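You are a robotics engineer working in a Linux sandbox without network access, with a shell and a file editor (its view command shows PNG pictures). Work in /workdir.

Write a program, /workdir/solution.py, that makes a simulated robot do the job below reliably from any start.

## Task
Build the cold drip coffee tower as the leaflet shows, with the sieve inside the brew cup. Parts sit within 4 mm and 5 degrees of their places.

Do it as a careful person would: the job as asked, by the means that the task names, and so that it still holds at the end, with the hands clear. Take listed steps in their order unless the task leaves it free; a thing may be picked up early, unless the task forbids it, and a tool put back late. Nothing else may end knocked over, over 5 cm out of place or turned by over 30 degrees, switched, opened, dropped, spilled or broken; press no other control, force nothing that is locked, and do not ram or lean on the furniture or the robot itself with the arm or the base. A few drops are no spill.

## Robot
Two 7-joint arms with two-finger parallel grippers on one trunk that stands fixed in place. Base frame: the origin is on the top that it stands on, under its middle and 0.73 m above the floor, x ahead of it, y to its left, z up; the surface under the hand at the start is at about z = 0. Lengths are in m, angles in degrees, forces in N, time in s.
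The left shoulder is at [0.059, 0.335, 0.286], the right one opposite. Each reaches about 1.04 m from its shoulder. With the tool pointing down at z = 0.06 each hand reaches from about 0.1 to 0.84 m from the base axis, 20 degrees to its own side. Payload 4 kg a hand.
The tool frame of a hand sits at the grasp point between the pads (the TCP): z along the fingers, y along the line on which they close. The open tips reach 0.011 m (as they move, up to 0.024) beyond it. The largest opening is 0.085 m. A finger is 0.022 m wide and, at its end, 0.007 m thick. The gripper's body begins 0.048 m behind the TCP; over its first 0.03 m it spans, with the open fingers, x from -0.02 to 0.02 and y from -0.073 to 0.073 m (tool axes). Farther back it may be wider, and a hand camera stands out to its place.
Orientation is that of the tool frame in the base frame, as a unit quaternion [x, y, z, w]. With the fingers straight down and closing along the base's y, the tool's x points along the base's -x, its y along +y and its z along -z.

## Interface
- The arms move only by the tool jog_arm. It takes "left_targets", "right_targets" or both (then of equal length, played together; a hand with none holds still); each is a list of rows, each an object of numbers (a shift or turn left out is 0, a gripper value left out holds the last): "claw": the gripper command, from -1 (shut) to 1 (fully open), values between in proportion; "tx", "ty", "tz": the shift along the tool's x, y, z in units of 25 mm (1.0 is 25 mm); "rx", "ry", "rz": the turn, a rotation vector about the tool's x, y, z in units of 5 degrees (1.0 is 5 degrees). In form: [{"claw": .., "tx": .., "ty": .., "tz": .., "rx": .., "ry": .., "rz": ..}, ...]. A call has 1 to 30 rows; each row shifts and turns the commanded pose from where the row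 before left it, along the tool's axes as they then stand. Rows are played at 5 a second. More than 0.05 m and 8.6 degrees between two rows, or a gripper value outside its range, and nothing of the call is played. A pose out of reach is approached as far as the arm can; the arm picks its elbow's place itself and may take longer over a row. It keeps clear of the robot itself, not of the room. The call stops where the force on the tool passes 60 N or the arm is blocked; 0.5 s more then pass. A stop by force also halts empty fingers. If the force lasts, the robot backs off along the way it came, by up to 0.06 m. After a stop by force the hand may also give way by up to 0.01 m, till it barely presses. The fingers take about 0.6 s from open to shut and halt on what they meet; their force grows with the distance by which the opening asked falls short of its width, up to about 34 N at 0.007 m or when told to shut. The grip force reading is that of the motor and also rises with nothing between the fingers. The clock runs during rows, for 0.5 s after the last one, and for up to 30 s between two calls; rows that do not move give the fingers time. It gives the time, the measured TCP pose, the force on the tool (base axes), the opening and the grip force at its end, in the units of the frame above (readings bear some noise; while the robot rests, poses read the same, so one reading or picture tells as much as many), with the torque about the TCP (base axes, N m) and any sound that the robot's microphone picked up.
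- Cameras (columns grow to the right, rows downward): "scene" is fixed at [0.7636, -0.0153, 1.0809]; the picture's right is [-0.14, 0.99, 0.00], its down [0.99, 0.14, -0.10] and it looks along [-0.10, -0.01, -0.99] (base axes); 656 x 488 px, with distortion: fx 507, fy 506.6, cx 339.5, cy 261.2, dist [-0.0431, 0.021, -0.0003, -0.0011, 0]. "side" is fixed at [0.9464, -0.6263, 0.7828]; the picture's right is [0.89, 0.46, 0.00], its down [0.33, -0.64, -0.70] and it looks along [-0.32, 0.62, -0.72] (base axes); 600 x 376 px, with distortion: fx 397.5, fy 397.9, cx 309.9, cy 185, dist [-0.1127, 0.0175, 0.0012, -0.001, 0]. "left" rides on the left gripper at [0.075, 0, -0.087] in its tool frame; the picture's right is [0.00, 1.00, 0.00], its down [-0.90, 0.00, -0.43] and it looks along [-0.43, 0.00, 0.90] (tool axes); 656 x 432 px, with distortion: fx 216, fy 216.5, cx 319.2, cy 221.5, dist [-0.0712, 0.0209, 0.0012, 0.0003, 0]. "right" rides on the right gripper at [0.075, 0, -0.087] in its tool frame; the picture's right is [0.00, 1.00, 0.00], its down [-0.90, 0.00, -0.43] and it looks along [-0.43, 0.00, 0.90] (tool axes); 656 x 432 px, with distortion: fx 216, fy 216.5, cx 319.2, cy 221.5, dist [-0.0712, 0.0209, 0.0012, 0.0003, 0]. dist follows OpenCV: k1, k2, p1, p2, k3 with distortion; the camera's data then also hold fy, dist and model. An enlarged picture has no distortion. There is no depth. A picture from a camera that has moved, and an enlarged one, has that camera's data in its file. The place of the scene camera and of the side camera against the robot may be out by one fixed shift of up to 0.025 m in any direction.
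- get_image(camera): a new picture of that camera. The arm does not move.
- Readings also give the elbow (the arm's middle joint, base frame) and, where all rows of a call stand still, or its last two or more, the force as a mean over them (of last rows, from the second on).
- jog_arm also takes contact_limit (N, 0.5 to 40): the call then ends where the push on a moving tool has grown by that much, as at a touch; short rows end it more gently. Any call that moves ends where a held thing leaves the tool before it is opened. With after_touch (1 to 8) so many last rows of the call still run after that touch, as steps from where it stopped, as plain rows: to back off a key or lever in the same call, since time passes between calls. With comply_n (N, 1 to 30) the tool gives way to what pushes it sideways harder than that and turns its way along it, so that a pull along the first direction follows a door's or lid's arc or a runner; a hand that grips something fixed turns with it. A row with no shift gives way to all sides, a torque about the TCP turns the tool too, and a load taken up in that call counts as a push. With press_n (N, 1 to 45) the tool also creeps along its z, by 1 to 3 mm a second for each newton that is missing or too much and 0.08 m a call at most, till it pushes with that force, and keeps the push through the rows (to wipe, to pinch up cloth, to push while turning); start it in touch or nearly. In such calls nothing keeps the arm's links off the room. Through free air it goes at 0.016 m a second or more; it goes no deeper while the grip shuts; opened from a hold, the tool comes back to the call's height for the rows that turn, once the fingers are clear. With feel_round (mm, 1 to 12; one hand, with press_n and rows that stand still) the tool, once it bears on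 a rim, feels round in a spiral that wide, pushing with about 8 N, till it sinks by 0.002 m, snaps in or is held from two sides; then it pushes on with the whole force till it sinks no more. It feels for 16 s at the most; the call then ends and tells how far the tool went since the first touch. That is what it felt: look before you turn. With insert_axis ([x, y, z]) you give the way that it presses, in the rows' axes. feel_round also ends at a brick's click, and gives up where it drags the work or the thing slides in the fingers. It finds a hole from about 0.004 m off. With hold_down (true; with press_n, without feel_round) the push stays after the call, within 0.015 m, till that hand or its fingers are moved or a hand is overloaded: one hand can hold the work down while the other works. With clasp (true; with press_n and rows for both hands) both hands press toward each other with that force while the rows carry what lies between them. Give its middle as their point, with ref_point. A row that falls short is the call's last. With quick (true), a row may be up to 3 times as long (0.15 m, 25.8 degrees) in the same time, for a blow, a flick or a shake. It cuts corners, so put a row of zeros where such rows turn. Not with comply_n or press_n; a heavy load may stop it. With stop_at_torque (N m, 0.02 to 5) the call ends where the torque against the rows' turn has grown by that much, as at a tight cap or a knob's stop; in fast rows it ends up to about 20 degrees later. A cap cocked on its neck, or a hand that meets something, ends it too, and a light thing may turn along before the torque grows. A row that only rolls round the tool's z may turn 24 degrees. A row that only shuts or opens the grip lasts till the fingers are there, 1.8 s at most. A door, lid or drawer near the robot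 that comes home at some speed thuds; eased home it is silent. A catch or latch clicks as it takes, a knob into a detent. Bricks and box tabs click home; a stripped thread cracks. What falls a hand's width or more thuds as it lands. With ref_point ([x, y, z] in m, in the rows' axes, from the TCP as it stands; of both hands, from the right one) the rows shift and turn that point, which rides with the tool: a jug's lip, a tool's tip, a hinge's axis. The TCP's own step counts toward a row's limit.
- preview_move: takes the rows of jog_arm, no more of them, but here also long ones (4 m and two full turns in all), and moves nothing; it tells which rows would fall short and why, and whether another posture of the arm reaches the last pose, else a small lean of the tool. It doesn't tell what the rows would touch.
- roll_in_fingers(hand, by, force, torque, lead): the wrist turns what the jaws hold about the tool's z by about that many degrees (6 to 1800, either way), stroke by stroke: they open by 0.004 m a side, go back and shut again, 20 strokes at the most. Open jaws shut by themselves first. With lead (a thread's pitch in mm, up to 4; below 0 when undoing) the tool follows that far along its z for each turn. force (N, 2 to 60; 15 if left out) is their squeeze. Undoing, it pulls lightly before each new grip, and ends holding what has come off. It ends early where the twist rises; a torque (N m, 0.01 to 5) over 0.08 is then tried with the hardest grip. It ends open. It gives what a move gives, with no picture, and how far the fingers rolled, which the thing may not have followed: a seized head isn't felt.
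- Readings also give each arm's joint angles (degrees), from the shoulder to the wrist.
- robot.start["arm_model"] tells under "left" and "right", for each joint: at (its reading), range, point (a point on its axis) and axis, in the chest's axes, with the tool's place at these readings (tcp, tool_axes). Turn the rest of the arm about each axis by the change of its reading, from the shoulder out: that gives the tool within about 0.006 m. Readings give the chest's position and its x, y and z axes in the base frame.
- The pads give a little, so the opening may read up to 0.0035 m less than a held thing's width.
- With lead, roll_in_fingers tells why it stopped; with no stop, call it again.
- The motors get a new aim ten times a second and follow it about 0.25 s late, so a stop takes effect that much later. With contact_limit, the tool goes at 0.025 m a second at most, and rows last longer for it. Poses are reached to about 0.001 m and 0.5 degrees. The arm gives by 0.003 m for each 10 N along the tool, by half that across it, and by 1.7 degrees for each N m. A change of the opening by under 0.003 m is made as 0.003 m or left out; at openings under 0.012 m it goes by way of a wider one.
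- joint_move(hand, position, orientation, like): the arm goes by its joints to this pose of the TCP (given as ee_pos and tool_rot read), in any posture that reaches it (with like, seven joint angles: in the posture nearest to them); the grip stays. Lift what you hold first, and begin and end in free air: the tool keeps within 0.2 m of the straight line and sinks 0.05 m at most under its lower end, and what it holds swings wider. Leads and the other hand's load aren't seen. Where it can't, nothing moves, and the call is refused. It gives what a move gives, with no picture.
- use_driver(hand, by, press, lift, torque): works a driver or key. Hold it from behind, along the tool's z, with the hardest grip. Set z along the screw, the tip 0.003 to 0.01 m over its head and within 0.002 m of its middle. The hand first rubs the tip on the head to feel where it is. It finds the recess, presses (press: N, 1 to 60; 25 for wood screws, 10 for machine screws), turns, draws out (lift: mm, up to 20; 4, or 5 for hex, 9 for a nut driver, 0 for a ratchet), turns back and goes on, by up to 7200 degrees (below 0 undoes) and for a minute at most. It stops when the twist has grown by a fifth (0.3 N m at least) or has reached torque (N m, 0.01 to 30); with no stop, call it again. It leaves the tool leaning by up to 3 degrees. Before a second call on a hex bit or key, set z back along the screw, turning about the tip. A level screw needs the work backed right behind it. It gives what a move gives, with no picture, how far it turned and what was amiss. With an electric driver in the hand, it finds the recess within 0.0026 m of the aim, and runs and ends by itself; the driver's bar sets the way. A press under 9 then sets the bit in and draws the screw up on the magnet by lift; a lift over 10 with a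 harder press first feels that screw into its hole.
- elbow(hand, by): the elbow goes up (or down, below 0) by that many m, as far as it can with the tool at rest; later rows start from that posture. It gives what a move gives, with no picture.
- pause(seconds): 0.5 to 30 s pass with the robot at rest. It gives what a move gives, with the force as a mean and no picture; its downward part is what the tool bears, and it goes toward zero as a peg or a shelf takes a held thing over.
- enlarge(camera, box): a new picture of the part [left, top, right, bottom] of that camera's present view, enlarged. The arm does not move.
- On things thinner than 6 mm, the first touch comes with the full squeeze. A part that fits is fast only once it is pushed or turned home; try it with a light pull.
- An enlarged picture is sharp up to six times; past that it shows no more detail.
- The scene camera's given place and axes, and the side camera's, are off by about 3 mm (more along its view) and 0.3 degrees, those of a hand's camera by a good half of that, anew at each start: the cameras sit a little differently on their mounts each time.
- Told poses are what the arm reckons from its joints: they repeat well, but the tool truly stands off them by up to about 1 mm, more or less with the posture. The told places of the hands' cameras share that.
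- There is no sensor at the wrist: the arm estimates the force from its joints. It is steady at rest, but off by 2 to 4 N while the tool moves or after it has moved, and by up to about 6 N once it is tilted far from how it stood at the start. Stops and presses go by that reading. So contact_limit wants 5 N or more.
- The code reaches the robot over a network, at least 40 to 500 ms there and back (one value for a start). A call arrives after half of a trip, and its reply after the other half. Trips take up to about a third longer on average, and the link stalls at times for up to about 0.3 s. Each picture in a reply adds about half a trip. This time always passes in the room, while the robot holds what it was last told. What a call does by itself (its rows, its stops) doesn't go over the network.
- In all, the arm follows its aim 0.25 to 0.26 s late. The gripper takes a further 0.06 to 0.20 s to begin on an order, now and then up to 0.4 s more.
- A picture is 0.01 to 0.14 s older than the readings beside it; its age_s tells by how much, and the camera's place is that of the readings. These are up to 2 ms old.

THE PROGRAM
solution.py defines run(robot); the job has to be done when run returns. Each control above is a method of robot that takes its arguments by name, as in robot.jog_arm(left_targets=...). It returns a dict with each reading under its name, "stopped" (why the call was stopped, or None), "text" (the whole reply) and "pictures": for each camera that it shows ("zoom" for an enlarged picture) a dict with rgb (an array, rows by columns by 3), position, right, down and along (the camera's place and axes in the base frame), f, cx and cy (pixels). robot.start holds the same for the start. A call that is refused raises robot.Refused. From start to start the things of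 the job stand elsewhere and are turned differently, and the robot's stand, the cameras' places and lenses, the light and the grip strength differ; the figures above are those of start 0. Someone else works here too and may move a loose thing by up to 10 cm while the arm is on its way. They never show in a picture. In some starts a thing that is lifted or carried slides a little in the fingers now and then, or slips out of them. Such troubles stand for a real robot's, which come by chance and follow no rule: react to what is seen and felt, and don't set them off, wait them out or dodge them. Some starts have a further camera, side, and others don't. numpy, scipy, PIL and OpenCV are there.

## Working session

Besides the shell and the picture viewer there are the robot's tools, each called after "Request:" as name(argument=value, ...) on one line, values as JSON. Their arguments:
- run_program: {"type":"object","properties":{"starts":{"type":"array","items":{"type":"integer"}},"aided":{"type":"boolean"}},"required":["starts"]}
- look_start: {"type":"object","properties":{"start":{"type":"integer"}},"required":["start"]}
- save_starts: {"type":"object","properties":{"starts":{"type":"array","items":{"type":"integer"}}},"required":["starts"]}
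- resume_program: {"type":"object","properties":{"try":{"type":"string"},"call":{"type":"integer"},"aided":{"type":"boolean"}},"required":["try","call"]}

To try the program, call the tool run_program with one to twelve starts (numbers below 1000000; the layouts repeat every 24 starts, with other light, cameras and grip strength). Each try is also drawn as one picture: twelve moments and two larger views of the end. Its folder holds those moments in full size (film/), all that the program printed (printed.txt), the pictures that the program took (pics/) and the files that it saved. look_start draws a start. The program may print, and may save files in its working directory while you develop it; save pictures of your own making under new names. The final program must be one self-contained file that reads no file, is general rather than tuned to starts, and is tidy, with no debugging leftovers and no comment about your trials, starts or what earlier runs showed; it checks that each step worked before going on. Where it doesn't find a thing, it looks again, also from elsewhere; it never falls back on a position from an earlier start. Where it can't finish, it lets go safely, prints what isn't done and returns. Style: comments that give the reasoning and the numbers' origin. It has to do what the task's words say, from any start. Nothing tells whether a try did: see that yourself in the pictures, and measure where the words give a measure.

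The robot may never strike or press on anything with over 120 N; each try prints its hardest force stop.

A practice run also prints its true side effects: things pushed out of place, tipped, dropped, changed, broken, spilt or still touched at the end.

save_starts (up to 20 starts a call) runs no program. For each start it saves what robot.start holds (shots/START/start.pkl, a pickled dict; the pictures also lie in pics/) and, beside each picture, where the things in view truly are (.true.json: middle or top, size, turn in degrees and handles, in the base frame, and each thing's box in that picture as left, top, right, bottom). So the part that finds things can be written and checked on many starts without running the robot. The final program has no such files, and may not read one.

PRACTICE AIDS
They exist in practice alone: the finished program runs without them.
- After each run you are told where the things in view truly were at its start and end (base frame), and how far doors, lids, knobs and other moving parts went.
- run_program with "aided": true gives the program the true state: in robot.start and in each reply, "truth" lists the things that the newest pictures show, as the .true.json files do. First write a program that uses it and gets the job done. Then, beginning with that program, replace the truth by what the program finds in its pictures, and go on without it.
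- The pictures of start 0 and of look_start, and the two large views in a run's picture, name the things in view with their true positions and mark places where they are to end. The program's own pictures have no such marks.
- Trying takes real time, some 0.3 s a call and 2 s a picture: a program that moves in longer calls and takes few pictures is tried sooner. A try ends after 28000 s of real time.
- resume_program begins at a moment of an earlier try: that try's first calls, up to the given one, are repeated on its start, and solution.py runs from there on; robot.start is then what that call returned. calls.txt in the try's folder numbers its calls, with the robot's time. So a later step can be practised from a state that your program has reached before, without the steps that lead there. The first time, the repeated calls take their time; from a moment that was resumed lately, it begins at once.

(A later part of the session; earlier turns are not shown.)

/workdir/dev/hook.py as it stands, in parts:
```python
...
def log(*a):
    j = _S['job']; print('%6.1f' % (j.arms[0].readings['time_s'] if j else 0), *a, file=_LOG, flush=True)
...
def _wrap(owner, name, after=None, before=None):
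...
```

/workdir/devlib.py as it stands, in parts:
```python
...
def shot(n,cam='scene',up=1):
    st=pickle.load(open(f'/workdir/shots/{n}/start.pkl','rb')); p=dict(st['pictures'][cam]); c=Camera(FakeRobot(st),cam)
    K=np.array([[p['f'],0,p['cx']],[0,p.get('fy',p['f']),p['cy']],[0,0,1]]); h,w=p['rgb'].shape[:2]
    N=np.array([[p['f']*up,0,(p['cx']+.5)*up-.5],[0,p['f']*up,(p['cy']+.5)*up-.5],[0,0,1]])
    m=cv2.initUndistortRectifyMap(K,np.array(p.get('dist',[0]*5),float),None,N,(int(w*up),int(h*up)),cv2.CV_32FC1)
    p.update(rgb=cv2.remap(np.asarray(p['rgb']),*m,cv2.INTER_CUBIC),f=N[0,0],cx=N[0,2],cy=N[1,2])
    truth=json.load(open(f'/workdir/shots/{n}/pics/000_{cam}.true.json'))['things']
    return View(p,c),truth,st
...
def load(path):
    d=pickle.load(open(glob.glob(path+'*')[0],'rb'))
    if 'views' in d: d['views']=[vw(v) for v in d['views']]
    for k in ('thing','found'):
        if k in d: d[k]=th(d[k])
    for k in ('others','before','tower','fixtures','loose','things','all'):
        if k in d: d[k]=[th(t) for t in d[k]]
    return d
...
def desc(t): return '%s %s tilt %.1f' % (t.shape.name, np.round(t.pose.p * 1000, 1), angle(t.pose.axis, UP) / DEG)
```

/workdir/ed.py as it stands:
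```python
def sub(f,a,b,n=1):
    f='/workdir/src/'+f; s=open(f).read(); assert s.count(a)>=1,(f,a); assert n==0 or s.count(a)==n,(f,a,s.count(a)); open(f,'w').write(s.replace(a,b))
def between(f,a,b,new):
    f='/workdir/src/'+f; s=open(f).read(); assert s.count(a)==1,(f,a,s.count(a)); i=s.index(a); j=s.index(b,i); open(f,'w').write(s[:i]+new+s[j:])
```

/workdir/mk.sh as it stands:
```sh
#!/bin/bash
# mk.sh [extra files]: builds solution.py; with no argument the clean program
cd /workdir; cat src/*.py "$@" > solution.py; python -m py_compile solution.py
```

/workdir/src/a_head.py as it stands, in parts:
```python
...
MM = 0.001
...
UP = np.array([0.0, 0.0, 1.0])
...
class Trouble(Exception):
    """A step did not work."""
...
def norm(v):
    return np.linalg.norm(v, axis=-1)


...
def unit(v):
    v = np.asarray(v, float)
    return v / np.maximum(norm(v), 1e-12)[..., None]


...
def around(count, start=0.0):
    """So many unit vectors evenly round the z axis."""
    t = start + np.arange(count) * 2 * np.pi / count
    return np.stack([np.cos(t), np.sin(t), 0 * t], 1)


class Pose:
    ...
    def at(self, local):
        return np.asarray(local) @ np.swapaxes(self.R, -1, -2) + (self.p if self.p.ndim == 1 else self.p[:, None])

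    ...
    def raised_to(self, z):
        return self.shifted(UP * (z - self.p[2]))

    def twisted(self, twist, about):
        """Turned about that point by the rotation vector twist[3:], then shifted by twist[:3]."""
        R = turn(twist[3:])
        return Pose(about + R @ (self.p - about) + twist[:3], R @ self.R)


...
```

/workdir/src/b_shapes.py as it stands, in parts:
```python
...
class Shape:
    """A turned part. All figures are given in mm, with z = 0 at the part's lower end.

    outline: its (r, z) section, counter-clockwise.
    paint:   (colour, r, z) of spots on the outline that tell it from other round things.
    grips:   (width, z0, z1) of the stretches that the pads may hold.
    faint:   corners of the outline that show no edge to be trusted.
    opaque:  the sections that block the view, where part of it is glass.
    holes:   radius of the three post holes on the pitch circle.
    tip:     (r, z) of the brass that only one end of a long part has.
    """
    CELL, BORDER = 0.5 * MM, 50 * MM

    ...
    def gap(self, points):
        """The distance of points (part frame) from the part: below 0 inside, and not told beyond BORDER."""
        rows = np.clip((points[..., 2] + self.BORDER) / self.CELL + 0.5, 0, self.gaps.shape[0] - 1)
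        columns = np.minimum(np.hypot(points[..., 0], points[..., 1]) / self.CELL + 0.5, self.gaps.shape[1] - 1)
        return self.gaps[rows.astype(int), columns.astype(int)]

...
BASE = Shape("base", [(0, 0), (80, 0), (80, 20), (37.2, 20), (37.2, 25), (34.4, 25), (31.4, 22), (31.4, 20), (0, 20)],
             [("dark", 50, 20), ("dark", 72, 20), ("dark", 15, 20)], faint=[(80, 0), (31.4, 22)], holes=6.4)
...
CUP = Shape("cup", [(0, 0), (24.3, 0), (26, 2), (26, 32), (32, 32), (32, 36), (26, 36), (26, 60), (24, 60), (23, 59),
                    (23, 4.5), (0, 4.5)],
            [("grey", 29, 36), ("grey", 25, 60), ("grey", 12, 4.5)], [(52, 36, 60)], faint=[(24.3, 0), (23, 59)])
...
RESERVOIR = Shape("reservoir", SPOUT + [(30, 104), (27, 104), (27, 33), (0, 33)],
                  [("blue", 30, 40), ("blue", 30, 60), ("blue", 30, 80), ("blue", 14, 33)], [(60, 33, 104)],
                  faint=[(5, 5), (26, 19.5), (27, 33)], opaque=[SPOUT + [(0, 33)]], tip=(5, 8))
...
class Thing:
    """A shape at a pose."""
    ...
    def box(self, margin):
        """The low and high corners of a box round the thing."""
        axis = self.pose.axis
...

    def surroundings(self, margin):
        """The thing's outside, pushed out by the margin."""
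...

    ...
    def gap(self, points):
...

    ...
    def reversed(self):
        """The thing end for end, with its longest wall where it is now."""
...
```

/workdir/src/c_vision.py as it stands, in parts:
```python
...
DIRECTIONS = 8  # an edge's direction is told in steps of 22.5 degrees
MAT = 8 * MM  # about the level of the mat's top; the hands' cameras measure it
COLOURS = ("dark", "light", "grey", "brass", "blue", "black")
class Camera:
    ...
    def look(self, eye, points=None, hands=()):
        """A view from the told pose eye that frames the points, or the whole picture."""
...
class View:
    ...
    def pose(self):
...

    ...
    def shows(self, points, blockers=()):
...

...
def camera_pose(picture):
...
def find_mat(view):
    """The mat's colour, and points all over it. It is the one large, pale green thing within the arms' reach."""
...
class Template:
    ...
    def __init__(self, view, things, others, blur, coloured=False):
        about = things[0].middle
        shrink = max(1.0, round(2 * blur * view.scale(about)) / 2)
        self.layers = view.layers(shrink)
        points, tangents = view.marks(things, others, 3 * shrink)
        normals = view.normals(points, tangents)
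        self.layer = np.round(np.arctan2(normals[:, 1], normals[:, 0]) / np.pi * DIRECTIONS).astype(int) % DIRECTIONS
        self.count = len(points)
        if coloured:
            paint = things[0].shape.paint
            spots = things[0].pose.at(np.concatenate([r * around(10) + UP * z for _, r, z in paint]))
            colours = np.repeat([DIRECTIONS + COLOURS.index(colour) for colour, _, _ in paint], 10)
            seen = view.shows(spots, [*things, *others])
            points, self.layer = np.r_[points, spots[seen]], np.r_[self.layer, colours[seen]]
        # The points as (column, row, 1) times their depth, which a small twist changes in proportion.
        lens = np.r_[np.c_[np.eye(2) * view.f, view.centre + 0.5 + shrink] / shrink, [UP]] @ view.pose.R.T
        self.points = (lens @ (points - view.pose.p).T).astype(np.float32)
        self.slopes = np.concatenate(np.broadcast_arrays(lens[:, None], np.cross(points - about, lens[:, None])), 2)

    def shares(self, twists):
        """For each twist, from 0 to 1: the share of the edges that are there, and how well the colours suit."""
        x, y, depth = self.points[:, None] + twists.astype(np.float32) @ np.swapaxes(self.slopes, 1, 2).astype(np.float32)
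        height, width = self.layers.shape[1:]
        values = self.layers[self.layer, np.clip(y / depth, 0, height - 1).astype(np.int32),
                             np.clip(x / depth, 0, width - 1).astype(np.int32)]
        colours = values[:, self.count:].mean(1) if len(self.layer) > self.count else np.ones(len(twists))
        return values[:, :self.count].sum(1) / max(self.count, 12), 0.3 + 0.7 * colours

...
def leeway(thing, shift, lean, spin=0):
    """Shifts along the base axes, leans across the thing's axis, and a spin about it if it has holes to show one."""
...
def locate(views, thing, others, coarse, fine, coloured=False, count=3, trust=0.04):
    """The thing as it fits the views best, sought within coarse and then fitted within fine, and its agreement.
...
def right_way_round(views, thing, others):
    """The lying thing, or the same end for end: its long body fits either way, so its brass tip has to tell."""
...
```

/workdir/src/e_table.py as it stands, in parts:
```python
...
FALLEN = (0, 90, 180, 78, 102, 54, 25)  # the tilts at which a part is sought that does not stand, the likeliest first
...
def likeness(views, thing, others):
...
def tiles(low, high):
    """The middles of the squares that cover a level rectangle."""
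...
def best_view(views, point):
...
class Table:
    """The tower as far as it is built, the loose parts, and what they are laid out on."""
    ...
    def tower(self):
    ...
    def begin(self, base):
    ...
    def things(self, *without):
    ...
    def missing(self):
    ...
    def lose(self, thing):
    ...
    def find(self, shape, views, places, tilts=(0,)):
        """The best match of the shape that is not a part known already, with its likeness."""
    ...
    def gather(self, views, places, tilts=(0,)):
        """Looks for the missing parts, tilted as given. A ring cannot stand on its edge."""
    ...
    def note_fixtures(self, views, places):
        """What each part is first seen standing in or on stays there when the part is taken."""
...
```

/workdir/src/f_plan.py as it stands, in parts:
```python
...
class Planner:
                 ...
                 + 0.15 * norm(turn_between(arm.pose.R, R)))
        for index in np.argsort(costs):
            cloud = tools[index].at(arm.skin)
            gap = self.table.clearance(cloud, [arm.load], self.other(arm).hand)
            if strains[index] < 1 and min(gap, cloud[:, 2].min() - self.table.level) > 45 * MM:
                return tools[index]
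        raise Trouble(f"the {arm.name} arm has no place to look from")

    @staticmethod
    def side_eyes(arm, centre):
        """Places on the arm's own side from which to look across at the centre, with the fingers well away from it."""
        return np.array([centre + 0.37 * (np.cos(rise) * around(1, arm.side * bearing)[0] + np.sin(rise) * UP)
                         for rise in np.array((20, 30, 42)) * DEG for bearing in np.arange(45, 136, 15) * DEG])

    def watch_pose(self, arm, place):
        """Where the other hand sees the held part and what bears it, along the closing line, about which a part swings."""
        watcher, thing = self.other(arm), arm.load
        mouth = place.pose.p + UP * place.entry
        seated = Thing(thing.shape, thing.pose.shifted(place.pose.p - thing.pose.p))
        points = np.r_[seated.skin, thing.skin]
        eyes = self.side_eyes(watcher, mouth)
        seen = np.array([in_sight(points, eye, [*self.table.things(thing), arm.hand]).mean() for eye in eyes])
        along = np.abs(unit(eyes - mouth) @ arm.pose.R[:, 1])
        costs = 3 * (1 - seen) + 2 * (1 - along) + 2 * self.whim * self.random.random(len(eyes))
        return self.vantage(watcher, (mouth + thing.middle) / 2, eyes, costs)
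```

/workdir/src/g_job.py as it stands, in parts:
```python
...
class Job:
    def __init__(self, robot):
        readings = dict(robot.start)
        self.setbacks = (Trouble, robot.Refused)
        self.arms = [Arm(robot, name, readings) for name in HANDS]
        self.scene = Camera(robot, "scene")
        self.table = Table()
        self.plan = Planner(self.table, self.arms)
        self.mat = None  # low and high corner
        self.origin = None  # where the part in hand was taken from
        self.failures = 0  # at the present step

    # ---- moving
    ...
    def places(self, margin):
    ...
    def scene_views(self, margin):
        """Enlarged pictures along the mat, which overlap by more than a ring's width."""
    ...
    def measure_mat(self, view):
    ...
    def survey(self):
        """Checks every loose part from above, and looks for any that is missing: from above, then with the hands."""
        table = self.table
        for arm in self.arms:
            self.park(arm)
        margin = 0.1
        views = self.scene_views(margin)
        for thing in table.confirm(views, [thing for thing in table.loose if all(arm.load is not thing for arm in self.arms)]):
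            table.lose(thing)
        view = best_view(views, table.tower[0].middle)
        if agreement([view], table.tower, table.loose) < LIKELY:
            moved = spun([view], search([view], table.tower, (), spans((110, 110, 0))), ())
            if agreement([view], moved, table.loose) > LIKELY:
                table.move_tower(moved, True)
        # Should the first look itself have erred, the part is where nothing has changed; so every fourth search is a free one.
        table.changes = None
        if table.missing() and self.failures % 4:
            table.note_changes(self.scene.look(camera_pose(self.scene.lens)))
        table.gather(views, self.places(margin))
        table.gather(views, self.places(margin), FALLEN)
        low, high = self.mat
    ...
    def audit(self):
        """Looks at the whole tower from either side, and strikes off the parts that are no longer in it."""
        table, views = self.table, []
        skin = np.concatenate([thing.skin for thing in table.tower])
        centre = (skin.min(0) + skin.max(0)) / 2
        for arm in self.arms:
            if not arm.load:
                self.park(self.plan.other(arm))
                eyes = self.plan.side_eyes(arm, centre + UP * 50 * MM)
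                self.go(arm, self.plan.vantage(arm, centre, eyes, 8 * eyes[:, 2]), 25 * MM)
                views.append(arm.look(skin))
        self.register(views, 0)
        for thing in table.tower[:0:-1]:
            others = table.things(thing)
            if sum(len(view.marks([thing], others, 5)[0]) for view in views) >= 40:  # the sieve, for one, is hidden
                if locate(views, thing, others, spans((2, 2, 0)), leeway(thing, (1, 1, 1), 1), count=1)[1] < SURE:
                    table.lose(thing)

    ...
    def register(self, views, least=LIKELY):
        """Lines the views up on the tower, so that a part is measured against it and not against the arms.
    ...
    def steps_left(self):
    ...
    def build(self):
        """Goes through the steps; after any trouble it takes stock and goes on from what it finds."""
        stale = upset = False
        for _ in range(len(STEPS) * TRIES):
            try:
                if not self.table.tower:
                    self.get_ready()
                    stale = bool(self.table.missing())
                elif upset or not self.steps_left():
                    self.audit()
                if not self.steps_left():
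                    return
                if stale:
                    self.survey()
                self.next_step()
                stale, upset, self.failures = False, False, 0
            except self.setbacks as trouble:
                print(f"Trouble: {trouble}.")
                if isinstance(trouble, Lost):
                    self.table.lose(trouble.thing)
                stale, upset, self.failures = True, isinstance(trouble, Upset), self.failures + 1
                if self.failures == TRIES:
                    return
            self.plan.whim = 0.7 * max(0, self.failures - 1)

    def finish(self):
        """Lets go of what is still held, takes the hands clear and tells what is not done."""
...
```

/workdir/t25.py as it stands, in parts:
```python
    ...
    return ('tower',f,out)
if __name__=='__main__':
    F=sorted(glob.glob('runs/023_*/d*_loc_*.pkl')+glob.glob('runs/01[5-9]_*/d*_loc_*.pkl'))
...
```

```bash
cd /workdir && cat > e1.py <<'E'
from ed import *
sub('g_job.py','''                elif upset or not self.steps_left():
                    self.audit()
                if not self.steps_left():
                    return
                if stale:
                    self.survey()
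''','''                if stale:
                    self.survey()
                if upset or not self.steps_left():
                    self.audit()
                if not self.steps_left():
                    return
''')
sub('g_job.py','''        self.register(views, 0)
        for thing in table.tower[:0:-1]:''','''        self.register(views, 0)
        parts = table.tower[:0:-1]
        for thing in parts:''')
sub('g_job.py','''                    table.lose(thing)

    # ---- taking''','''                    table.lose(thing)
        if len(table.tower) <= len(parts):
            raise Trouble("parts have come off the tower")

    # ---- taking''')
sub('g_job.py','''        self.failures = 0  # at the present step
''','''        self.failures = 0  # at the present step
''')
E
python e1.py; ./mk.sh; cat > t31.py <<'E'
# finding the toppled reservoir in saved shots
from devlib import *
import multiprocessing as mp
def one(n):
    v,truth,st=shot(n,'scene',3)
    v.camera.mat,pts=find_mat(v); low,high=np.percentile(pts,(0.5,99.5),axis=0); places=tiles(low,high)
    T=Table(); base,val=T.find(BASE,[v],places); T.begin(Thing(BASE,base.pose.raised_to(MAT)))
    T.gather([v],places); T.note_fixtures([v],places); k=len(T.loose); T.gather([v],places,FALLEN)
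    tr=[x for x in truth if 'water' in x['name']][0]
    ring=[x for x in truth if 'cup' in x['name']][0]; cup=[t for t in T.loose if t.shape is CUP][0]; off=(np.array(ring['centre'])-cup.middle)*(1,1,0)
    t=[t for t in T.loose if t.shape is RESERVOIR]
    if not t: return f'{n} NOT FOUND'
    t=t[0]
    return f"{n} {n%24} true tilt {tr['tilt']} {desc(t)} err {(t.middle+off-tr['centre'])*1000} like {likeness([v],t,T.things(t)):.2f} stand {T.stand is not None} missing {[s.name for s in T.missing()]}"
if __name__=='__main__':
    np.set_printoptions(precision=0)
    with mp.Pool(2) as p:
        for r in p.imap(one,[n for n in range(104) if n%24 in(0,4,11,6) and os.path.exists(f'shots/{n}')]): print(r,flush=True)
E
time python t31.py
```

```text
0 0 true tilt 81 reservoir [535. 106.  32.] tilt 79.9 err [-0. -1.  1.] like 0.40 stand True missing []
4 4 true tilt 58 reservoir [515. 206.  18.] tilt 55.4 err [ 2. -4.  1.] like 0.40 stand True missing []
Still running in the background as job /tmp/bash_jobs.1000/486e598bfb45 (pid 2384).
```

```bash
cd /workdir && cat /tmp/bash_jobs.1000/486e598bfb45/stdout /tmp/bash_jobs.1000/486e598bfb45/stderr; ps aux | grep t31 | head; free -m
```

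```text
0 0 true tilt 81 reservoir [535. 106.  32.] tilt 79.9 err [-0. -1.  1.] like 0.40 stand True missing []
4 4 true tilt 58 reservoir [515. 206.  18.] tilt 55.4 err [ 2. -4.  1.] like 0.40 stand True missing []
agent     2422  0.0  0.0   4320  2696 ?        S    02:39   0:00 grep t31
               total        used        free      shared  buff/cache   available
Mem:            3984        1322        2689          13         193        2662
Swap:              0           0           0
```

```bash
cd /workdir && kill -- -$(cat /tmp/bash_jobs.1000/486e598bfb45/pid); cat >> devlib.py <<'E'
class ShotRobot:
    """enlarge() from the saved whole picture (blurrier than the real one)"""
    def __init__(s,n):
        s.start=pickle.load(open(f'/workdir/shots/{n}/start.pkl','rb')); s.truth=json.load(open(f'/workdir/shots/{n}/pics/000_scene.true.json'))['things']; s.Refused=Trouble
    def enlarge(s,camera,box):
        p=dict(s.start['pictures'][camera]); h,w=p['rgb'].shape[:2]; up=min(w/(box[2]-box[0]),h/(box[3]-box[1]))
        K=np.array([[p['f'],0,p['cx']],[0,p.get('fy',p['f']),p['cy']],[0,0,1]])
        N=np.array([[p['f']*up,0,(p['cx']+.5-(box[0]+box[2])/2)*up+w/2-.5],[0,p['f']*up,(p['cy']+.5-(box[1]+box[3])/2)*up+h/2-.5],[0,0,1]])
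        m=cv2.initUndistortRectifyMap(K,np.array(p.get('dist',[0]*5),float),None,N,(w,h),cv2.CV_32FC1)
        p.update(rgb=cv2.remap(np.asarray(p['rgb']),*m,cv2.INTER_CUBIC),f=N[0,0],cx=N[0,2],cy=N[1,2]); return dict(pictures=dict(zoom=p))
E
cat > t31.py <<'E'
# finding the toppled reservoir in saved shots
from devlib import *
def one(n):
    r=ShotRobot(n); truth=r.truth; J=Job(r); T=J.table; t0=time.time()
    J.measure_mat(J.scene.look(camera_pose(J.scene.lens))); V=J.scene_views(0); places=J.places(0)
    base,val=T.find(BASE,V,places); T.begin(Thing(BASE,base.pose.raised_to(MAT)))
    T.gather(V,places); T.note_fixtures(V,places)
    if RESERVOIR in T.missing():
        x,val=T.find(RESERVOIR,V,places,FALLEN); T.loose.append(x)
    tr=[x for x in truth if 'water' in x['name']][0]
    ring=[x for x in truth if 'cup' in x['name']][0]; cup=[t for t in T.loose if t.shape is CUP][0]; off=(np.array(ring['centre'])-cup.middle)*(1,1,0)
    t=[t for t in T.loose if t.shape is RESERVOIR][0]
    return f"{n} {n%24} true tilt {tr['tilt']} {desc(t)} err {(t.middle+off-tr['centre'])*1000} like {likeness([best_view(V,t.middle)],t,T.things(t)):.2f} stand {T.stand is not None} missing {[s.name for s in T.missing()]} {time.time()-t0:.0f}s"
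np.set_printoptions(precision=0)
for n in range(104):
    if n%24 in(0,4,11) and os.path.exists(f'shots/{n}'):
        try: print(one(n),flush=True)
        except Exception as e: print(n,repr(e))
E
timeout 560 python t31.py
```

```text
0 0 true tilt 81 reservoir [535. 106.  34.] tilt 81.9 err [-0. -0. -0.] like 0.48 stand True missing ['rod'] 15s
4 4 true tilt 58 reservoir [514. 205.  18.] tilt 54.9 err [ 1. -4.  1.] like 0.39 stand True missing ['carafe', 'short post'] 16s
11 11 true tilt 90 reservoir [549. 206.  38.] tilt 90.0 err [ 2. -2.  1.] like 0.48 stand True missing ['rod'] 14s
24 0 true tilt 81 reservoir [524. 105.  32.] tilt 79.9 err [-1. -2.  1.] like 0.40 stand True missing ['carafe', 'dish'] 17s
28 4 true tilt 58 reservoir [491. 193.  20.] tilt 58.9 err [ 1. -3.  0.] like 0.52 stand True missing [] 20s
35 11 true tilt 90 reservoir [550. 204.  38.] tilt 90.0 err [ 1. -4.  1.] like 0.42 stand True missing [] 16s
48 0 true tilt 81 reservoir [531. 104.  43.] tilt 90.6 err [ 4. -3.  1.] like 0.40 stand True missing ['carafe', 'dish'] 16s
52 4 true tilt 58 reservoir [516. 225.  38.] tilt 82.1 err [ 5. 15. -2.] like 0.38 stand True missing ['carafe', 'sieve', 'short post', 'rod'] 19s
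59 11 true tilt 90 reservoir [604. 127.  38.] tilt 90.0 err [ 10. -12.   1.] like 0.37 stand True missing ['ring', 'carafe', 'dish', 'sieve', 'long post', 'short post', 'short post', 'short post', 'rod'] 14s
72 0 true tilt 81 reservoir [547.  36.  59.] tilt 102.0 err [ 18. -24.   7.] like 0.44 stand True missing [] 16s
76 4 true tilt 58 reservoir [506. 216.  19.] tilt 57.1 err [ 3. -2.  0.] like 0.40 stand True missing ['dish', 'sieve', 'rod'] 18s
83 11 true tilt 90 reservoir [590.  95.  64.] tilt 105.2 err [ 27. -22.  14.] like 0.43 stand True missing ['carafe', 'long post', 'long post'] 14s
96 0 true tilt 81 reservoir [535.  86.  11.] tilt 23.6 err [-2.  7. 17.] like 0.42 stand True missing ['carafe', 'dish'] 15s
100 IndexError('list index out of range')
```

```bash
cd /workdir && cat > e1.py <<'E'
from ed import *
between('c_vision.py','''        self.count = len(points)
''','''        # The points as (column''','''        self.count, self.weights = len(points), np.zeros(0)
        if coloured:
            spots, colours, self.weights = self.paint(view, things, others)
            points, self.layer = np.r_[points, spots], np.r_[self.layer, DIRECTIONS + colours]
''')
sub('c_vision.py','''    def shares(self, twists):''','''    @staticmethod
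    def paint(view, things, others):
        """The first thing's visible spots of colour, their colours' numbers, and weights that average them."""
        thing = things[0]
        spots = thing.pose.at(np.concatenate([r * around(10) + UP * z for _, r, z in thing.shape.paint]))
        colours = np.repeat([COLOURS.index(colour) for colour, _, _ in thing.shape.paint], 10)
        seen = view.shows(spots, [*things, *others])
        spots, colours, weights = spots[seen], colours[seen], np.ones(seen.sum()) / seen.sum()
        if thing.shape is RESERVOIR and seen.any():
            # Its glass is full of false edges; but nothing else is blue, so blue just outside it speaks against a pose.
            halo = thing.surroundings(9 * MM)[::3]
            rays = halo[:, None] + unit(view.pose.p - halo)[:, None] * np.arange(-100, 100, 5)[:, None] * MM
            halo = halo[thing.gap(rays).min(1) > 4 * MM]
            against = np.full(len(halo), -2 / max(len(halo), 1))
            return np.r_[spots, halo], np.r_[colours, [colours[0]] * len(halo)].astype(int), np.r_[weights, against]
        return spots, colours, weights

    def shares(self, twists):''')
sub('c_vision.py','''        colours = values[:, self.count:].mean(1) if len(self.layer) > self.count else np.ones(len(twists))
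''','''        colours = np.maximum(values[:, self.count:] @ self.weights, 0) if len(self.weights) else np.ones(len(twists))
''')
sub('c_vision.py','np.ones(seen.sum()) / seen.sum()','np.full(seen.sum(), 1 / max(seen.sum(), 1))')
sub('b_shapes.py','[("blue", 30, 40), ("blue", 30, 60), ("blue", 30, 80), ("blue", 14, 33)]','[("blue", 26, 40), ("blue", 26, 70), ("blue", 26, 100), ("blue", 14, 33)]')
sub('b_shapes.py','spots on the outline that tell it','spots that tell it')
E
python e1.py; sed -i 's/ring=\[x for x in truth if .cup.*/off=np.mean([min((np.array(x["centre"])-t.middle for x in truth if "centre" in x),key=norm) for t in T.loose if t.shape in (RING,CUP,LID)],0)*(1,1,0)/' t31.py; timeout 560 python t31.py
```

```text
0 0 true tilt 81 reservoir [535. 106.  33.] tilt 81.3 err [ 1. -0.  0.] like 0.55 stand True missing ['rod'] 17s
4 4 true tilt 58 reservoir [515. 205.  18.] tilt 55.4 err [ 2. -3.  1.] like 0.44 stand True missing ['carafe', 'short post'] 19s
11 11 true tilt 90 reservoir [549. 206.  41.] tilt 91.7 err [ 2. -1.  2.] like 0.55 stand True missing ['rod'] 15s
24 0 true tilt 81 reservoir [524. 105.  32.] tilt 79.7 err [ 1. -0.  1.] like 0.45 stand True missing ['carafe', 'dish'] 16s
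28 4 true tilt 58 reservoir [490. 193.  20.] tilt 59.1 err [ 2. -1.  0.] like 0.58 stand True missing [] 18s
35 11 true tilt 90 reservoir [550. 203.  38.] tilt 90.0 err [ 3. -1.  1.] like 0.49 stand True missing [] 14s
48 0 true tilt 81 reservoir [530. 104.  38.] tilt 90.0 err [ 3. -1. -3.] like 0.47 stand True missing ['carafe', 'dish'] 16s
52 4 true tilt 58 reservoir [511. 206.  54.] tilt 99.1 err [  7. -19.  -1.] like 0.41 stand True missing ['carafe', 'sieve', 'short post', 'rod'] 19s
59 11 true tilt 90 reservoir [525. 207.  55.] tilt 96.5 err [ 1.  1. 12.] like 0.39 stand True missing ['ring', 'carafe', 'dish', 'sieve', 'long post', 'short post', 'short post', 'short post', 'rod'] 14s
72 0 true tilt 81 reservoir [522. 127.  38.] tilt 90.0 err [ 3. -1. -3.] like 0.45 stand True missing [] 17s
76 4 true tilt 58 reservoir [506. 216.  19.] tilt 56.5 err [ 4. -1.  1.] like 0.47 stand True missing ['dish', 'sieve', 'rod'] 18s
83 11 true tilt 90 reservoir [542. 181.  38.] tilt 90.0 err [ 4. -0.  1.] like 0.44 stand True missing ['carafe', 'long post', 'long post'] 15s
96 0 true tilt 81 reservoir [518. 108.  32.] tilt 79.3 err [ 3. -0.  1.] like 0.48 stand True missing ['carafe', 'dish'] 15s
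100 4 true tilt 58 reservoir [494. 218.  22.] tilt 63.4 err [ 11. -24.  -1.] like 0.46 stand False missing ['cup', 'dish'] 18s
```

```bash
cd /workdir && cat > t32.py <<'E'
# convergence of inspect for lying parts from poor starts
from devlib import *
rng=np.random.default_rng(1)
def old(V,t,O):
    fine=leeway(t,(2,2,2),4,2)
    f,_=locate(V,t,O,leeway(t,(12,12,15),18,6),fine)
    return locate(V,right_way_round(V,f,O),O,leeway(f,(4,4,4),6,2),fine)[0]
def new(V,t,O):
    f=t
    for shift,lean in ((20,35),(10,15),(4,6)):
        f,_=locate(V,right_way_round(V,f,O) if shift<20 else f,O,leeway(f,(shift,)*3,lean,6),leeway(f,(2,2,2),4,2),shift>4)
    return f
for name,flip in (('015_start4/d004',0),('017_start0/d004',0),('017_start0/d009',0),('017_start11/d004',0),('017_start11/d007',0),('017_start11/d009',0),('023_start59/d006',1),('017_start10/d071',0),('018_start16/d082',1)):
    d=load('runs/'+name); V=d['views']; O=d['others']; t=d['found']
    if flip: t=t.reversed()
    ref,a=locate(V,t,O,leeway(t,(4,4,4),4),leeway(t,(2,2,2),4)); out={old:[],new:[]}; T={old:0,new:0}
    for k in range(6):
        s=ref.twisted(leeway(ref,(14,14,10),28)@rng.uniform(-1,1,5),ref.middle)
        for fn in out:
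            t0=time.time(); f=fn(V,s,O); T[fn]+=time.time()-t0
            out[fn].append('%.0f/%.2f'%(norm(f.pose.at(UP*np.array([[0],[f.shape.height]]))-ref.pose.at(UP*np.array([[0],[f.shape.height]]))).max()*1000,min(likeness([v],f,O) for v in V)))
    print(name,t.shape.name,'ref %.2f'%a,[round(float(likeness([v],ref,O)),2) for v in V]); [print('    ',fn.__name__,*out[fn],'%.1fs'%(T[fn]/6)) for fn in out]
E
timeout 570 python t32.py
```

```text
015_start4/d004 reservoir ref 0.68 [0.55, 0.72]
     old 0/0.55 0/0.55 0/0.56 0/0.55 0/0.55 0/0.55 0.6s
     new 0/0.55 0/0.55 0/0.56 0/0.55 0/0.56 0/0.55 1.2s
017_start0/d004 reservoir ref 0.63 [0.72, 0.54]
     old 0/0.55 0/0.55 0/0.55 0/0.55 0/0.54 0/0.55 0.7s
     new 0/0.54 0/0.54 0/0.54 0/0.55 0/0.55 0/0.55 1.4s
017_start0/d009 reservoir ref 0.61 [0.47, 0.64]
     old 1/0.52 1/0.52 1/0.52 1/0.52 1/0.52 1/0.53 0.6s
     new 1/0.53 1/0.54 1/0.52 1/0.53 1/0.53 1/0.53 1.2s
017_start11/d004 reservoir ref 0.63 [0.61, 0.61]
     old 2/0.58 2/0.59 2/0.59 2/0.59 0/0.61 1/0.60 0.7s
     new 0/0.60 2/0.59 2/0.59 2/0.59 2/0.59 0/0.61 1.4s
017_start11/d007 reservoir ref 0.69 [0.67, 0.7]
     old 0/0.67 0/0.67 0/0.67 0/0.67 0/0.67 0/0.67 0.7s
     new 0/0.67 0/0.67 0/0.68 0/0.68 0/0.67 0/0.67 1.3s
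017_start11/d009 reservoir ref 0.67 [0.66, 0.67]
     old 0/0.66 0/0.66 0/0.66 36/0.26 0/0.66 0/0.66 0.7s
     new 0/0.66 0/0.66 0/0.66 0/0.66 0/0.66 0/0.66 1.3s
023_start59/d006 reservoir ref 0.58 [0.55, 0.6]
     old 0/0.55 0/0.55 0/0.56 0/0.55 0/0.55 0/0.55 0.8s
     new 0/0.55 0/0.55 0/0.55 0/0.55 0/0.56 0/0.55 1.5s
017_start10/d071 short post ref 0.76 [0.74, 0.75]
     old 0/0.74 0/0.74 0/0.73 0/0.74 0/0.70 0/0.70 0.5s
     new 0/0.74 0/0.74 0/0.74 0/0.74 0/0.74 0/0.70 0.9s
018_start16/d082 short post ref 0.77 [0.79, 0.66]
     old 0/0.66 0/0.66 0/0.64 0/0.66 0/0.66 0/0.66 0.5s
     new 0/0.66 0/0.66 0/0.66 0/0.65 0/0.65 0/0.64 1.0s
```

```bash
cd /workdir && cat > e1.py <<'E'
from ed import *
between('g_job.py','''        if thing.upright:
            coarse, fine = leeway(thing, (12, 12, 10), 0, 4)''','''        if min(likeness([view], found, others)''','''        if thing.upright:
            found, _ = locate(views, thing, others, leeway(thing, (12, 12, 10), 0, 4), leeway(thing, (2, 2, 2), 1, 2))
        else:
            # From above, a tilt is seen only roughly, so the search starts wide, led by the colours, and closes in.
            found = thing
            for shift, lean in ((20, 35), (10, 15), (4, 6)):
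                coarse, fine = leeway(found, (shift, shift, shift), lean, 6), leeway(found, (2, 2, 2), 4, 2)
                found = right_way_round(views, locate(views, found, others, coarse, fine, shift > 4)[0], others)
''')
E
python e1.py; cat >> dev/hook.py <<'E'
_wrap(Job, 'audit', lambda r, b, dt, self: log('AUDIT ok'), lambda self: log('AUDIT begins'))
E
cat > dev/first.py <<'E'
STEPS = {1: STEPS[1]}
def dev(job, robot):
    job.build(); job.finish()
E
./mk.sh dev/hook.py dev/first.py; cat res.py
```

```text
# res.py RUN call : builds a dev solution.py that resumes from that snapshot
import sys,glob,base64,zlib,os
f=glob.glob(f'/workdir/runs/{sys.argv[1]}/s{int(sys.argv[2]):04d}_*.pkl')[0]
open('/workdir/dev/resume.py','w').write('_RESUME = (%d, %r, %r)\n'%(int(sys.argv[2]),base64.b64encode(zlib.compress(open(f,'rb').read())),os.path.basename(f)))
os.system('/workdir/mk.sh dev/hook.py dev/resume.py '+' '.join(sys.argv[3:])); print(f)
```

Request:
run_program(starts=[52,100,59,83,72,96], aided=true)

```text
start 52: the program ran to its end; ended at 216 s after 113 calls; force stops 0; side effects: none; picture: runs/024_start52/film.png
truly, at the start (base frame, m): long post middle [0.695, -0.175, 0.085], turned 90.0 degrees; short post middle [0.695, 0.325, 0.058], turned 90.0 degrees; long post middle [0.695, -0.235, 0.085], turned 90.0 degrees; short post middle [0.695, 0.385, 0.058], turned 90.0 degrees; long post middle [0.695, -0.295, 0.085], turned 90.0 degrees; short post middle [0.695, 0.445, 0.058], turned 90.0 degrees; wooden ring middle [0.525, -0.245, 0.023], turned 90.0 degrees; wooden ring middle [0.525, 0.395, 0.023], turned 90.0 degrees; small carafe middle [0.488, -0.105, 0.049], turned 33.0 degrees; steel brew cup middle [0.614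, -0.06, 0.038], turned 17.0 degrees; coffee sieve middle [0.695, -0.075, 0.03], turned 90.0 degrees; white drip dish middle [0.59, 0.24, 0.019], turned 90.0 degrees; blue water reservoir middle [0.502, 0.167, 0.047], turned 51.0 degrees; reservoir lid middle [0.701, 0.003, 0.018], turned -173.0 degrees; brass valve rod middle [0.704, 0.126, 0.057], turned 90.0 degrees; coffee tower leaflet middle [0.182, 0.006, 0.133], turned 87.0 degrees
truly, at the end (base frame, m): long post middle [0.695, -0.175, 0.085], turned 90.0 degrees; short post middle [0.695, 0.325, 0.058], turned 90.0 degrees; long post middle [0.695, -0.235, 0.085], turned 90.0 degrees; short post middle [0.695, 0.385, 0.058], turned 90.0 degrees; long post middle [0.695, -0.295, 0.085], turned 90.0 degrees; short post middle [0.695, 0.445, 0.058], turned 90.0 degrees; wooden ring middle [0.525, -0.245, 0.023], turned 90.0 degrees; wooden ring middle [0.525, 0.395, 0.023], turned 90.0 degrees; small carafe middle [0.549, 0.075, 0.069], turned 47.0 degrees; steel brew cup middle [0.614, -0.06, 0.038], turned 17.0 degrees; coffee sieve middle [0.695, -0.075, 0.03], turned 90.0 degrees; white drip dish middle [0.59, 0.24, 0.019], turned 90.0 degrees; blue water reservoir middle [0.48, 0.238, 0.061], turned -165.0 degrees; reservoir lid middle [0.701, 0.003, 0.018], turned -173.0 degrees; brass valve rod middle [0.704, 0.126, 0.057], turned 90.0 degrees
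The tower is built.

start 100: the program ran to its end; ended at 245 s after 117 calls; force stops 0; side effects: none; picture: runs/024_start100/film.png
truly, at the start (base frame, m): long post middle [0.695, -0.175, 0.085], turned 90.0 degrees; short post middle [0.695, 0.325, 0.058], turned 90.0 degrees; long post middle [0.695, -0.235, 0.085], turned 90.0 degrees; short post middle [0.695, 0.385, 0.058], turned 90.0 degrees; long post middle [0.695, -0.295, 0.085], turned 90.0 degrees; short post middle [0.695, 0.445, 0.058], turned 90.0 degrees; wooden ring middle [0.525, -0.245, 0.023], turned 90.0 degrees; wooden ring middle [0.525, 0.395, 0.023], turned 90.0 degrees; small carafe middle [0.488, -0.105, 0.049], turned 33.0 degrees; steel brew cup middle [0.614, -0.06, 0.038], turned 17.0 degrees; coffee sieve middle [0.695, -0.075, 0.03], turned 90.0 degrees; white drip dish middle [0.59, 0.24, 0.019], turned 90.0 degrees; blue water reservoir middle [0.502, 0.167, 0.047], turned 51.0 degrees; reservoir lid middle [0.701, 0.003, 0.018], turned -173.0 degrees; brass valve rod middle [0.704, 0.126, 0.057], turned 90.0 degrees; tower base middle [0.55, 0.075, 0.021], turned 90.0 degrees
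truly, at the end (base frame, m): long post middle [0.695, -0.175, 0.085], turned 90.0 degrees; short post middle [0.695, 0.325, 0.058], turned 90.0 degrees; long post middle [0.695, -0.235, 0.085], turned 90.0 degrees; short post middle [0.695, 0.385, 0.058], turned 90.0 degrees; long post middle [0.695, -0.295, 0.085], turned 90.0 degrees; short post middle [0.695, 0.445, 0.058], turned 90.0 degrees; wooden ring middle [0.525, -0.245, 0.023], turned 90.0 degrees; wooden ring middle [0.525, 0.395, 0.023], turned 90.0 degrees; small carafe middle [0.55, 0.075, 0.069], turned 32.0 degrees; steel brew cup middle [0.614, -0.06, 0.038], turned 17.0 degrees; coffee sieve middle [0.695, -0.075, 0.03], turned 90.0 degrees; white drip dish middle [0.59, 0.24, 0.019], turned 90.0 degrees; blue water reservoir middle [0.481, 0.238, 0.061], turned -179.0 degrees; reservoir lid middle [0.701, 0.003, 0.018], turned -173.0 degrees; brass valve rod middle [0.704, 0.126, 0.057], turned 90.0 degrees
The tower is built.

start 59: the program ran to its end; ended at 292 s after 160 calls; force stops 0; side effects: none; picture: runs/024_start59/film.png
truly, at the start (base frame, m): long post middle [0.695, -0.175, 0.085], turned 90.0 degrees; short post middle [0.695, 0.325, 0.058], turned 90.0 degrees; long post middle [0.695, -0.235, 0.085], turned 90.0 degrees; short post middle [0.695, 0.385, 0.058], turned 90.0 degrees; long post middle [0.695, -0.295, 0.085], turned 90.0 degrees; short post middle [0.695, 0.445, 0.058], turned 90.0 degrees; wooden ring middle [0.525, -0.245, 0.023], turned 90.0 degrees; wooden ring middle [0.525, 0.395, 0.023], turned 90.0 degrees; small carafe middle [0.484, -0.116, 0.049], turned -99.0 degrees; steel brew cup middle [0.617, -0.114, 0.038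], turned 4.0 degrees; coffee sieve middle [0.712, -0.127, 0.03], turned -95.0 degrees; white drip dish middle [0.624, 0.231, 0.019], turned -168.0 degrees; blue water reservoir middle [0.578, 0.182, 0.037], turned -116.0 degrees; reservoir lid middle [0.71, 0.261, 0.018], turned 0.0 degrees; brass valve rod middle [0.704, 0.126, 0.057], turned 90.0 degrees; coffee tower leaflet middle [0.236, -0.038, 0.133], turned 76.0 degrees
truly, at the end (base frame, m): long post middle [0.695, -0.175, 0.085], turned 90.0 degrees; short post middle [0.695, 0.325, 0.058], turned 90.0 degrees; long post middle [0.695, -0.235, 0.085], turned 90.0 degrees; short post middle [0.695, 0.385, 0.058], turned 90.0 degrees; long post middle [0.695, -0.295, 0.085], turned 90.0 degrees; short post middle [0.695, 0.445, 0.058], turned 90.0 degrees; wooden ring middle [0.525, -0.245, 0.023], turned 90.0 degrees; wooden ring middle [0.525, 0.395, 0.023], turned 90.0 degrees; small carafe middle [0.55, 0.075, 0.069], turned -99.0 degrees; steel brew cup middle [0.617, -0.114, 0.038], turned 4.0 degrees; coffee sieve middle [0.712, -0.127, 0.03], turned -95.0 degrees; white drip dish middle [0.624, 0.231, 0.019], turned -168.0 degrees; blue water reservoir middle [0.48, 0.239, 0.061], turned 86.0 degrees; reservoir lid middle [0.71, 0.261, 0.018], turned 0.0 degrees; brass valve rod middle [0.704, 0.126, 0.057], turned 90.0 degrees
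The tower is built.

start 83: the program ran to its end; ended at 286 s after 161 calls; force stops 0; side effects: none; picture: runs/024_start83/film.png
truly, at the start (base frame, m): long post middle [0.695, -0.175, 0.085], turned 90.0 degrees; short post middle [0.695, 0.325, 0.058], turned 90.0 degrees; long post middle [0.695, -0.235, 0.085], turned 90.0 degrees; short post middle [0.695, 0.385, 0.058], turned 90.0 degrees; long post middle [0.695, -0.295, 0.085], turned 90.0 degrees; short post middle [0.695, 0.445, 0.058], turned 90.0 degrees; wooden ring middle [0.525, -0.245, 0.023], turned 90.0 degrees; wooden ring middle [0.525, 0.395, 0.023], turned 90.0 degrees; small carafe middle [0.484, -0.116, 0.049], turned -99.0 degrees; steel brew cup middle [0.617, -0.114, 0.038], turned 4.0 degrees; coffee sieve middle [0.712, -0.127, 0.03], turned -95.0 degrees; white drip dish middle [0.624, 0.231, 0.019], turned -168.0 degrees; blue water reservoir middle [0.578, 0.182, 0.037], turned -116.0 degrees; reservoir lid middle [0.71, 0.261, 0.018], turned 0.0 degrees; brass valve rod middle [0.704, 0.126, 0.057], turned 90.0 degrees; tower base middle [0.55, 0.075, 0.021], turned 90.0 degrees
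truly, at the end (base frame, m): long post middle [0.695, -0.175, 0.085], turned 90.0 degrees; short post middle [0.695, 0.325, 0.058], turned 90.0 degrees; long post middle [0.695, -0.235, 0.085], turned 90.0 degrees; short post middle [0.695, 0.385, 0.058], turned 90.0 degrees; long post middle [0.695, -0.295, 0.085], turned 90.0 degrees; short post middle [0.695, 0.445, 0.058], turned 90.0 degrees; wooden ring middle [0.525, -0.245, 0.023], turned 90.0 degrees; wooden ring middle [0.525, 0.395, 0.023], turned 90.0 degrees; small carafe middle [0.55, 0.075, 0.069], turned -99.0 degrees; steel brew cup middle [0.617, -0.114, 0.038], turned 4.0 degrees; coffee sieve middle [0.712, -0.127, 0.03], turned -95.0 degrees; white drip dish middle [0.624, 0.231, 0.019], turned -168.0 degrees; blue water reservoir middle [0.481, 0.236, 0.061], turned 85.0 degrees; reservoir lid middle [0.71, 0.261, 0.018], turned 0.0 degrees; brass valve rod middle [0.704, 0.126, 0.057], turned 90.0 degrees
The tower is built.

start 72: the program ran to its end; ended at 250 s after 115 calls; force stops 0; side effects: none; picture: runs/024_start72/film.png
truly, at the start (base frame, m): long post middle [0.695, -0.275, 0.085], turned 90.0 degrees; short post middle [0.695, 0.225, 0.058], turned 90.0 degrees; long post middle [0.695, -0.335, 0.085], turned 90.0 degrees; short post middle [0.695, 0.285, 0.058], turned 90.0 degrees; long post middle [0.695, -0.395, 0.085], turned 90.0 degrees; short post middle [0.695, 0.345, 0.058], turned 90.0 degrees; wooden ring middle [0.525, -0.345, 0.023], turned 90.0 degrees; wooden ring middle [0.525, 0.295, 0.023], turned 90.0 degrees; small carafe middle [0.498, -0.217, 0.049], turned 110.0 degrees; steel brew cup middle [0.59, -0.19, 0.038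], turned 90.0 degrees; coffee sieve middle [0.675, -0.218, 0.03], turned -175.0 degrees; white drip dish middle [0.616, 0.116, 0.019], turned -119.0 degrees; blue water reservoir middle [0.567, 0.088, 0.041], turned 167.0 degrees; reservoir lid middle [0.719, 0.133, 0.018], turned -106.0 degrees; brass valve rod middle [0.704, 0.026, 0.057], turned 90.0 degrees; tower base middle [0.55, -0.025, 0.021], turned 90.0 degrees
truly, at the end (base frame, m): long post middle [0.695, -0.275, 0.085], turned 90.0 degrees; short post middle [0.695, 0.225, 0.058], turned 90.0 degrees; long post middle [0.695, -0.335, 0.085], turned 90.0 degrees; short post middle [0.695, 0.285, 0.058], turned 90.0 degrees; long post middle [0.695, -0.395, 0.085], turned 90.0 degrees; short post middle [0.695, 0.345, 0.058], turned 90.0 degrees; wooden ring middle [0.525, -0.345, 0.023], turned 90.0 degrees; wooden ring middle [0.525, 0.295, 0.023], turned 90.0 degrees; small carafe middle [0.55, -0.025, 0.069], turned 125.0 degrees; steel brew cup middle [0.59, -0.19, 0.038], turned 90.0 degrees; coffee sieve middle [0.675, -0.218, 0.03], turned -175.0 degrees; white drip dish middle [0.616, 0.116, 0.019], turned -119.0 degrees; blue water reservoir middle [0.482, 0.138, 0.061], turned -101.0 degrees; reservoir lid middle [0.719, 0.133, 0.018], turned -106.0 degrees; brass valve rod middle [0.704, 0.026, 0.057], turned 90.0 degrees
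The tower is built.

start 96: the program ran to its end; ended at 204 s after 117 calls; force stops 0; side effects: none; picture: runs/024_start96/film.png
truly, at the start (base frame, m): long post middle [0.695, -0.275, 0.085], turned 90.0 degrees; short post middle [0.695, 0.225, 0.058], turned 90.0 degrees; long post middle [0.695, -0.335, 0.085], turned 90.0 degrees; short post middle [0.695, 0.285, 0.058], turned 90.0 degrees; long post middle [0.695, -0.395, 0.085], turned 90.0 degrees; short post middle [0.695, 0.345, 0.058], turned 90.0 degrees; wooden ring middle [0.525, -0.345, 0.023], turned 90.0 degrees; wooden ring middle [0.525, 0.295, 0.023], turned 90.0 degrees; small carafe middle [0.498, -0.217, 0.049], turned 110.0 degrees; steel brew cup middle [0.59, -0.19, 0.038], turned 90.0 degrees; coffee sieve middle [0.675, -0.218, 0.03], turned -175.0 degrees; white drip dish middle [0.616, 0.116, 0.019], turned -119.0 degrees; blue water reservoir middle [0.567, 0.088, 0.041], turned 167.0 degrees; reservoir lid middle [0.719, 0.133, 0.018], turned -106.0 degrees; brass valve rod middle [0.704, 0.026, 0.057], turned 90.0 degrees; coffee tower leaflet middle [0.246, -0.155, 0.133], turned 95.0 degrees
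truly, at the end (base frame, m): long post middle [0.695, -0.275, 0.085], turned 90.0 degrees; short post middle [0.695, 0.225, 0.058], turned 90.0 degrees; long post middle [0.695, -0.335, 0.085], turned 90.0 degrees; short post middle [0.695, 0.285, 0.058], turned 90.0 degrees; long post middle [0.695, -0.395, 0.085], turned 90.0 degrees; short post middle [0.695, 0.345, 0.058], turned 90.0 degrees; wooden ring middle [0.525, -0.345, 0.023], turned 90.0 degrees; wooden ring middle [0.525, 0.295, 0.023], turned 90.0 degrees; small carafe middle [0.55, -0.026, 0.069], turned 124.0 degrees; steel brew cup middle [0.59, -0.19, 0.038], turned 90.0 degrees; coffee sieve middle [0.675, -0.218, 0.03], turned -175.0 degrees; white drip dish middle [0.617, 0.117, 0.019], turned -120.0 degrees; blue water reservoir middle [0.481, 0.139, 0.061], turned -86.0 degrees; reservoir lid middle [0.719, 0.133, 0.018], turned -106.0 degrees; brass valve rod middle [0.704, 0.026, 0.057], turned 90.0 degrees
The tower is built.
```

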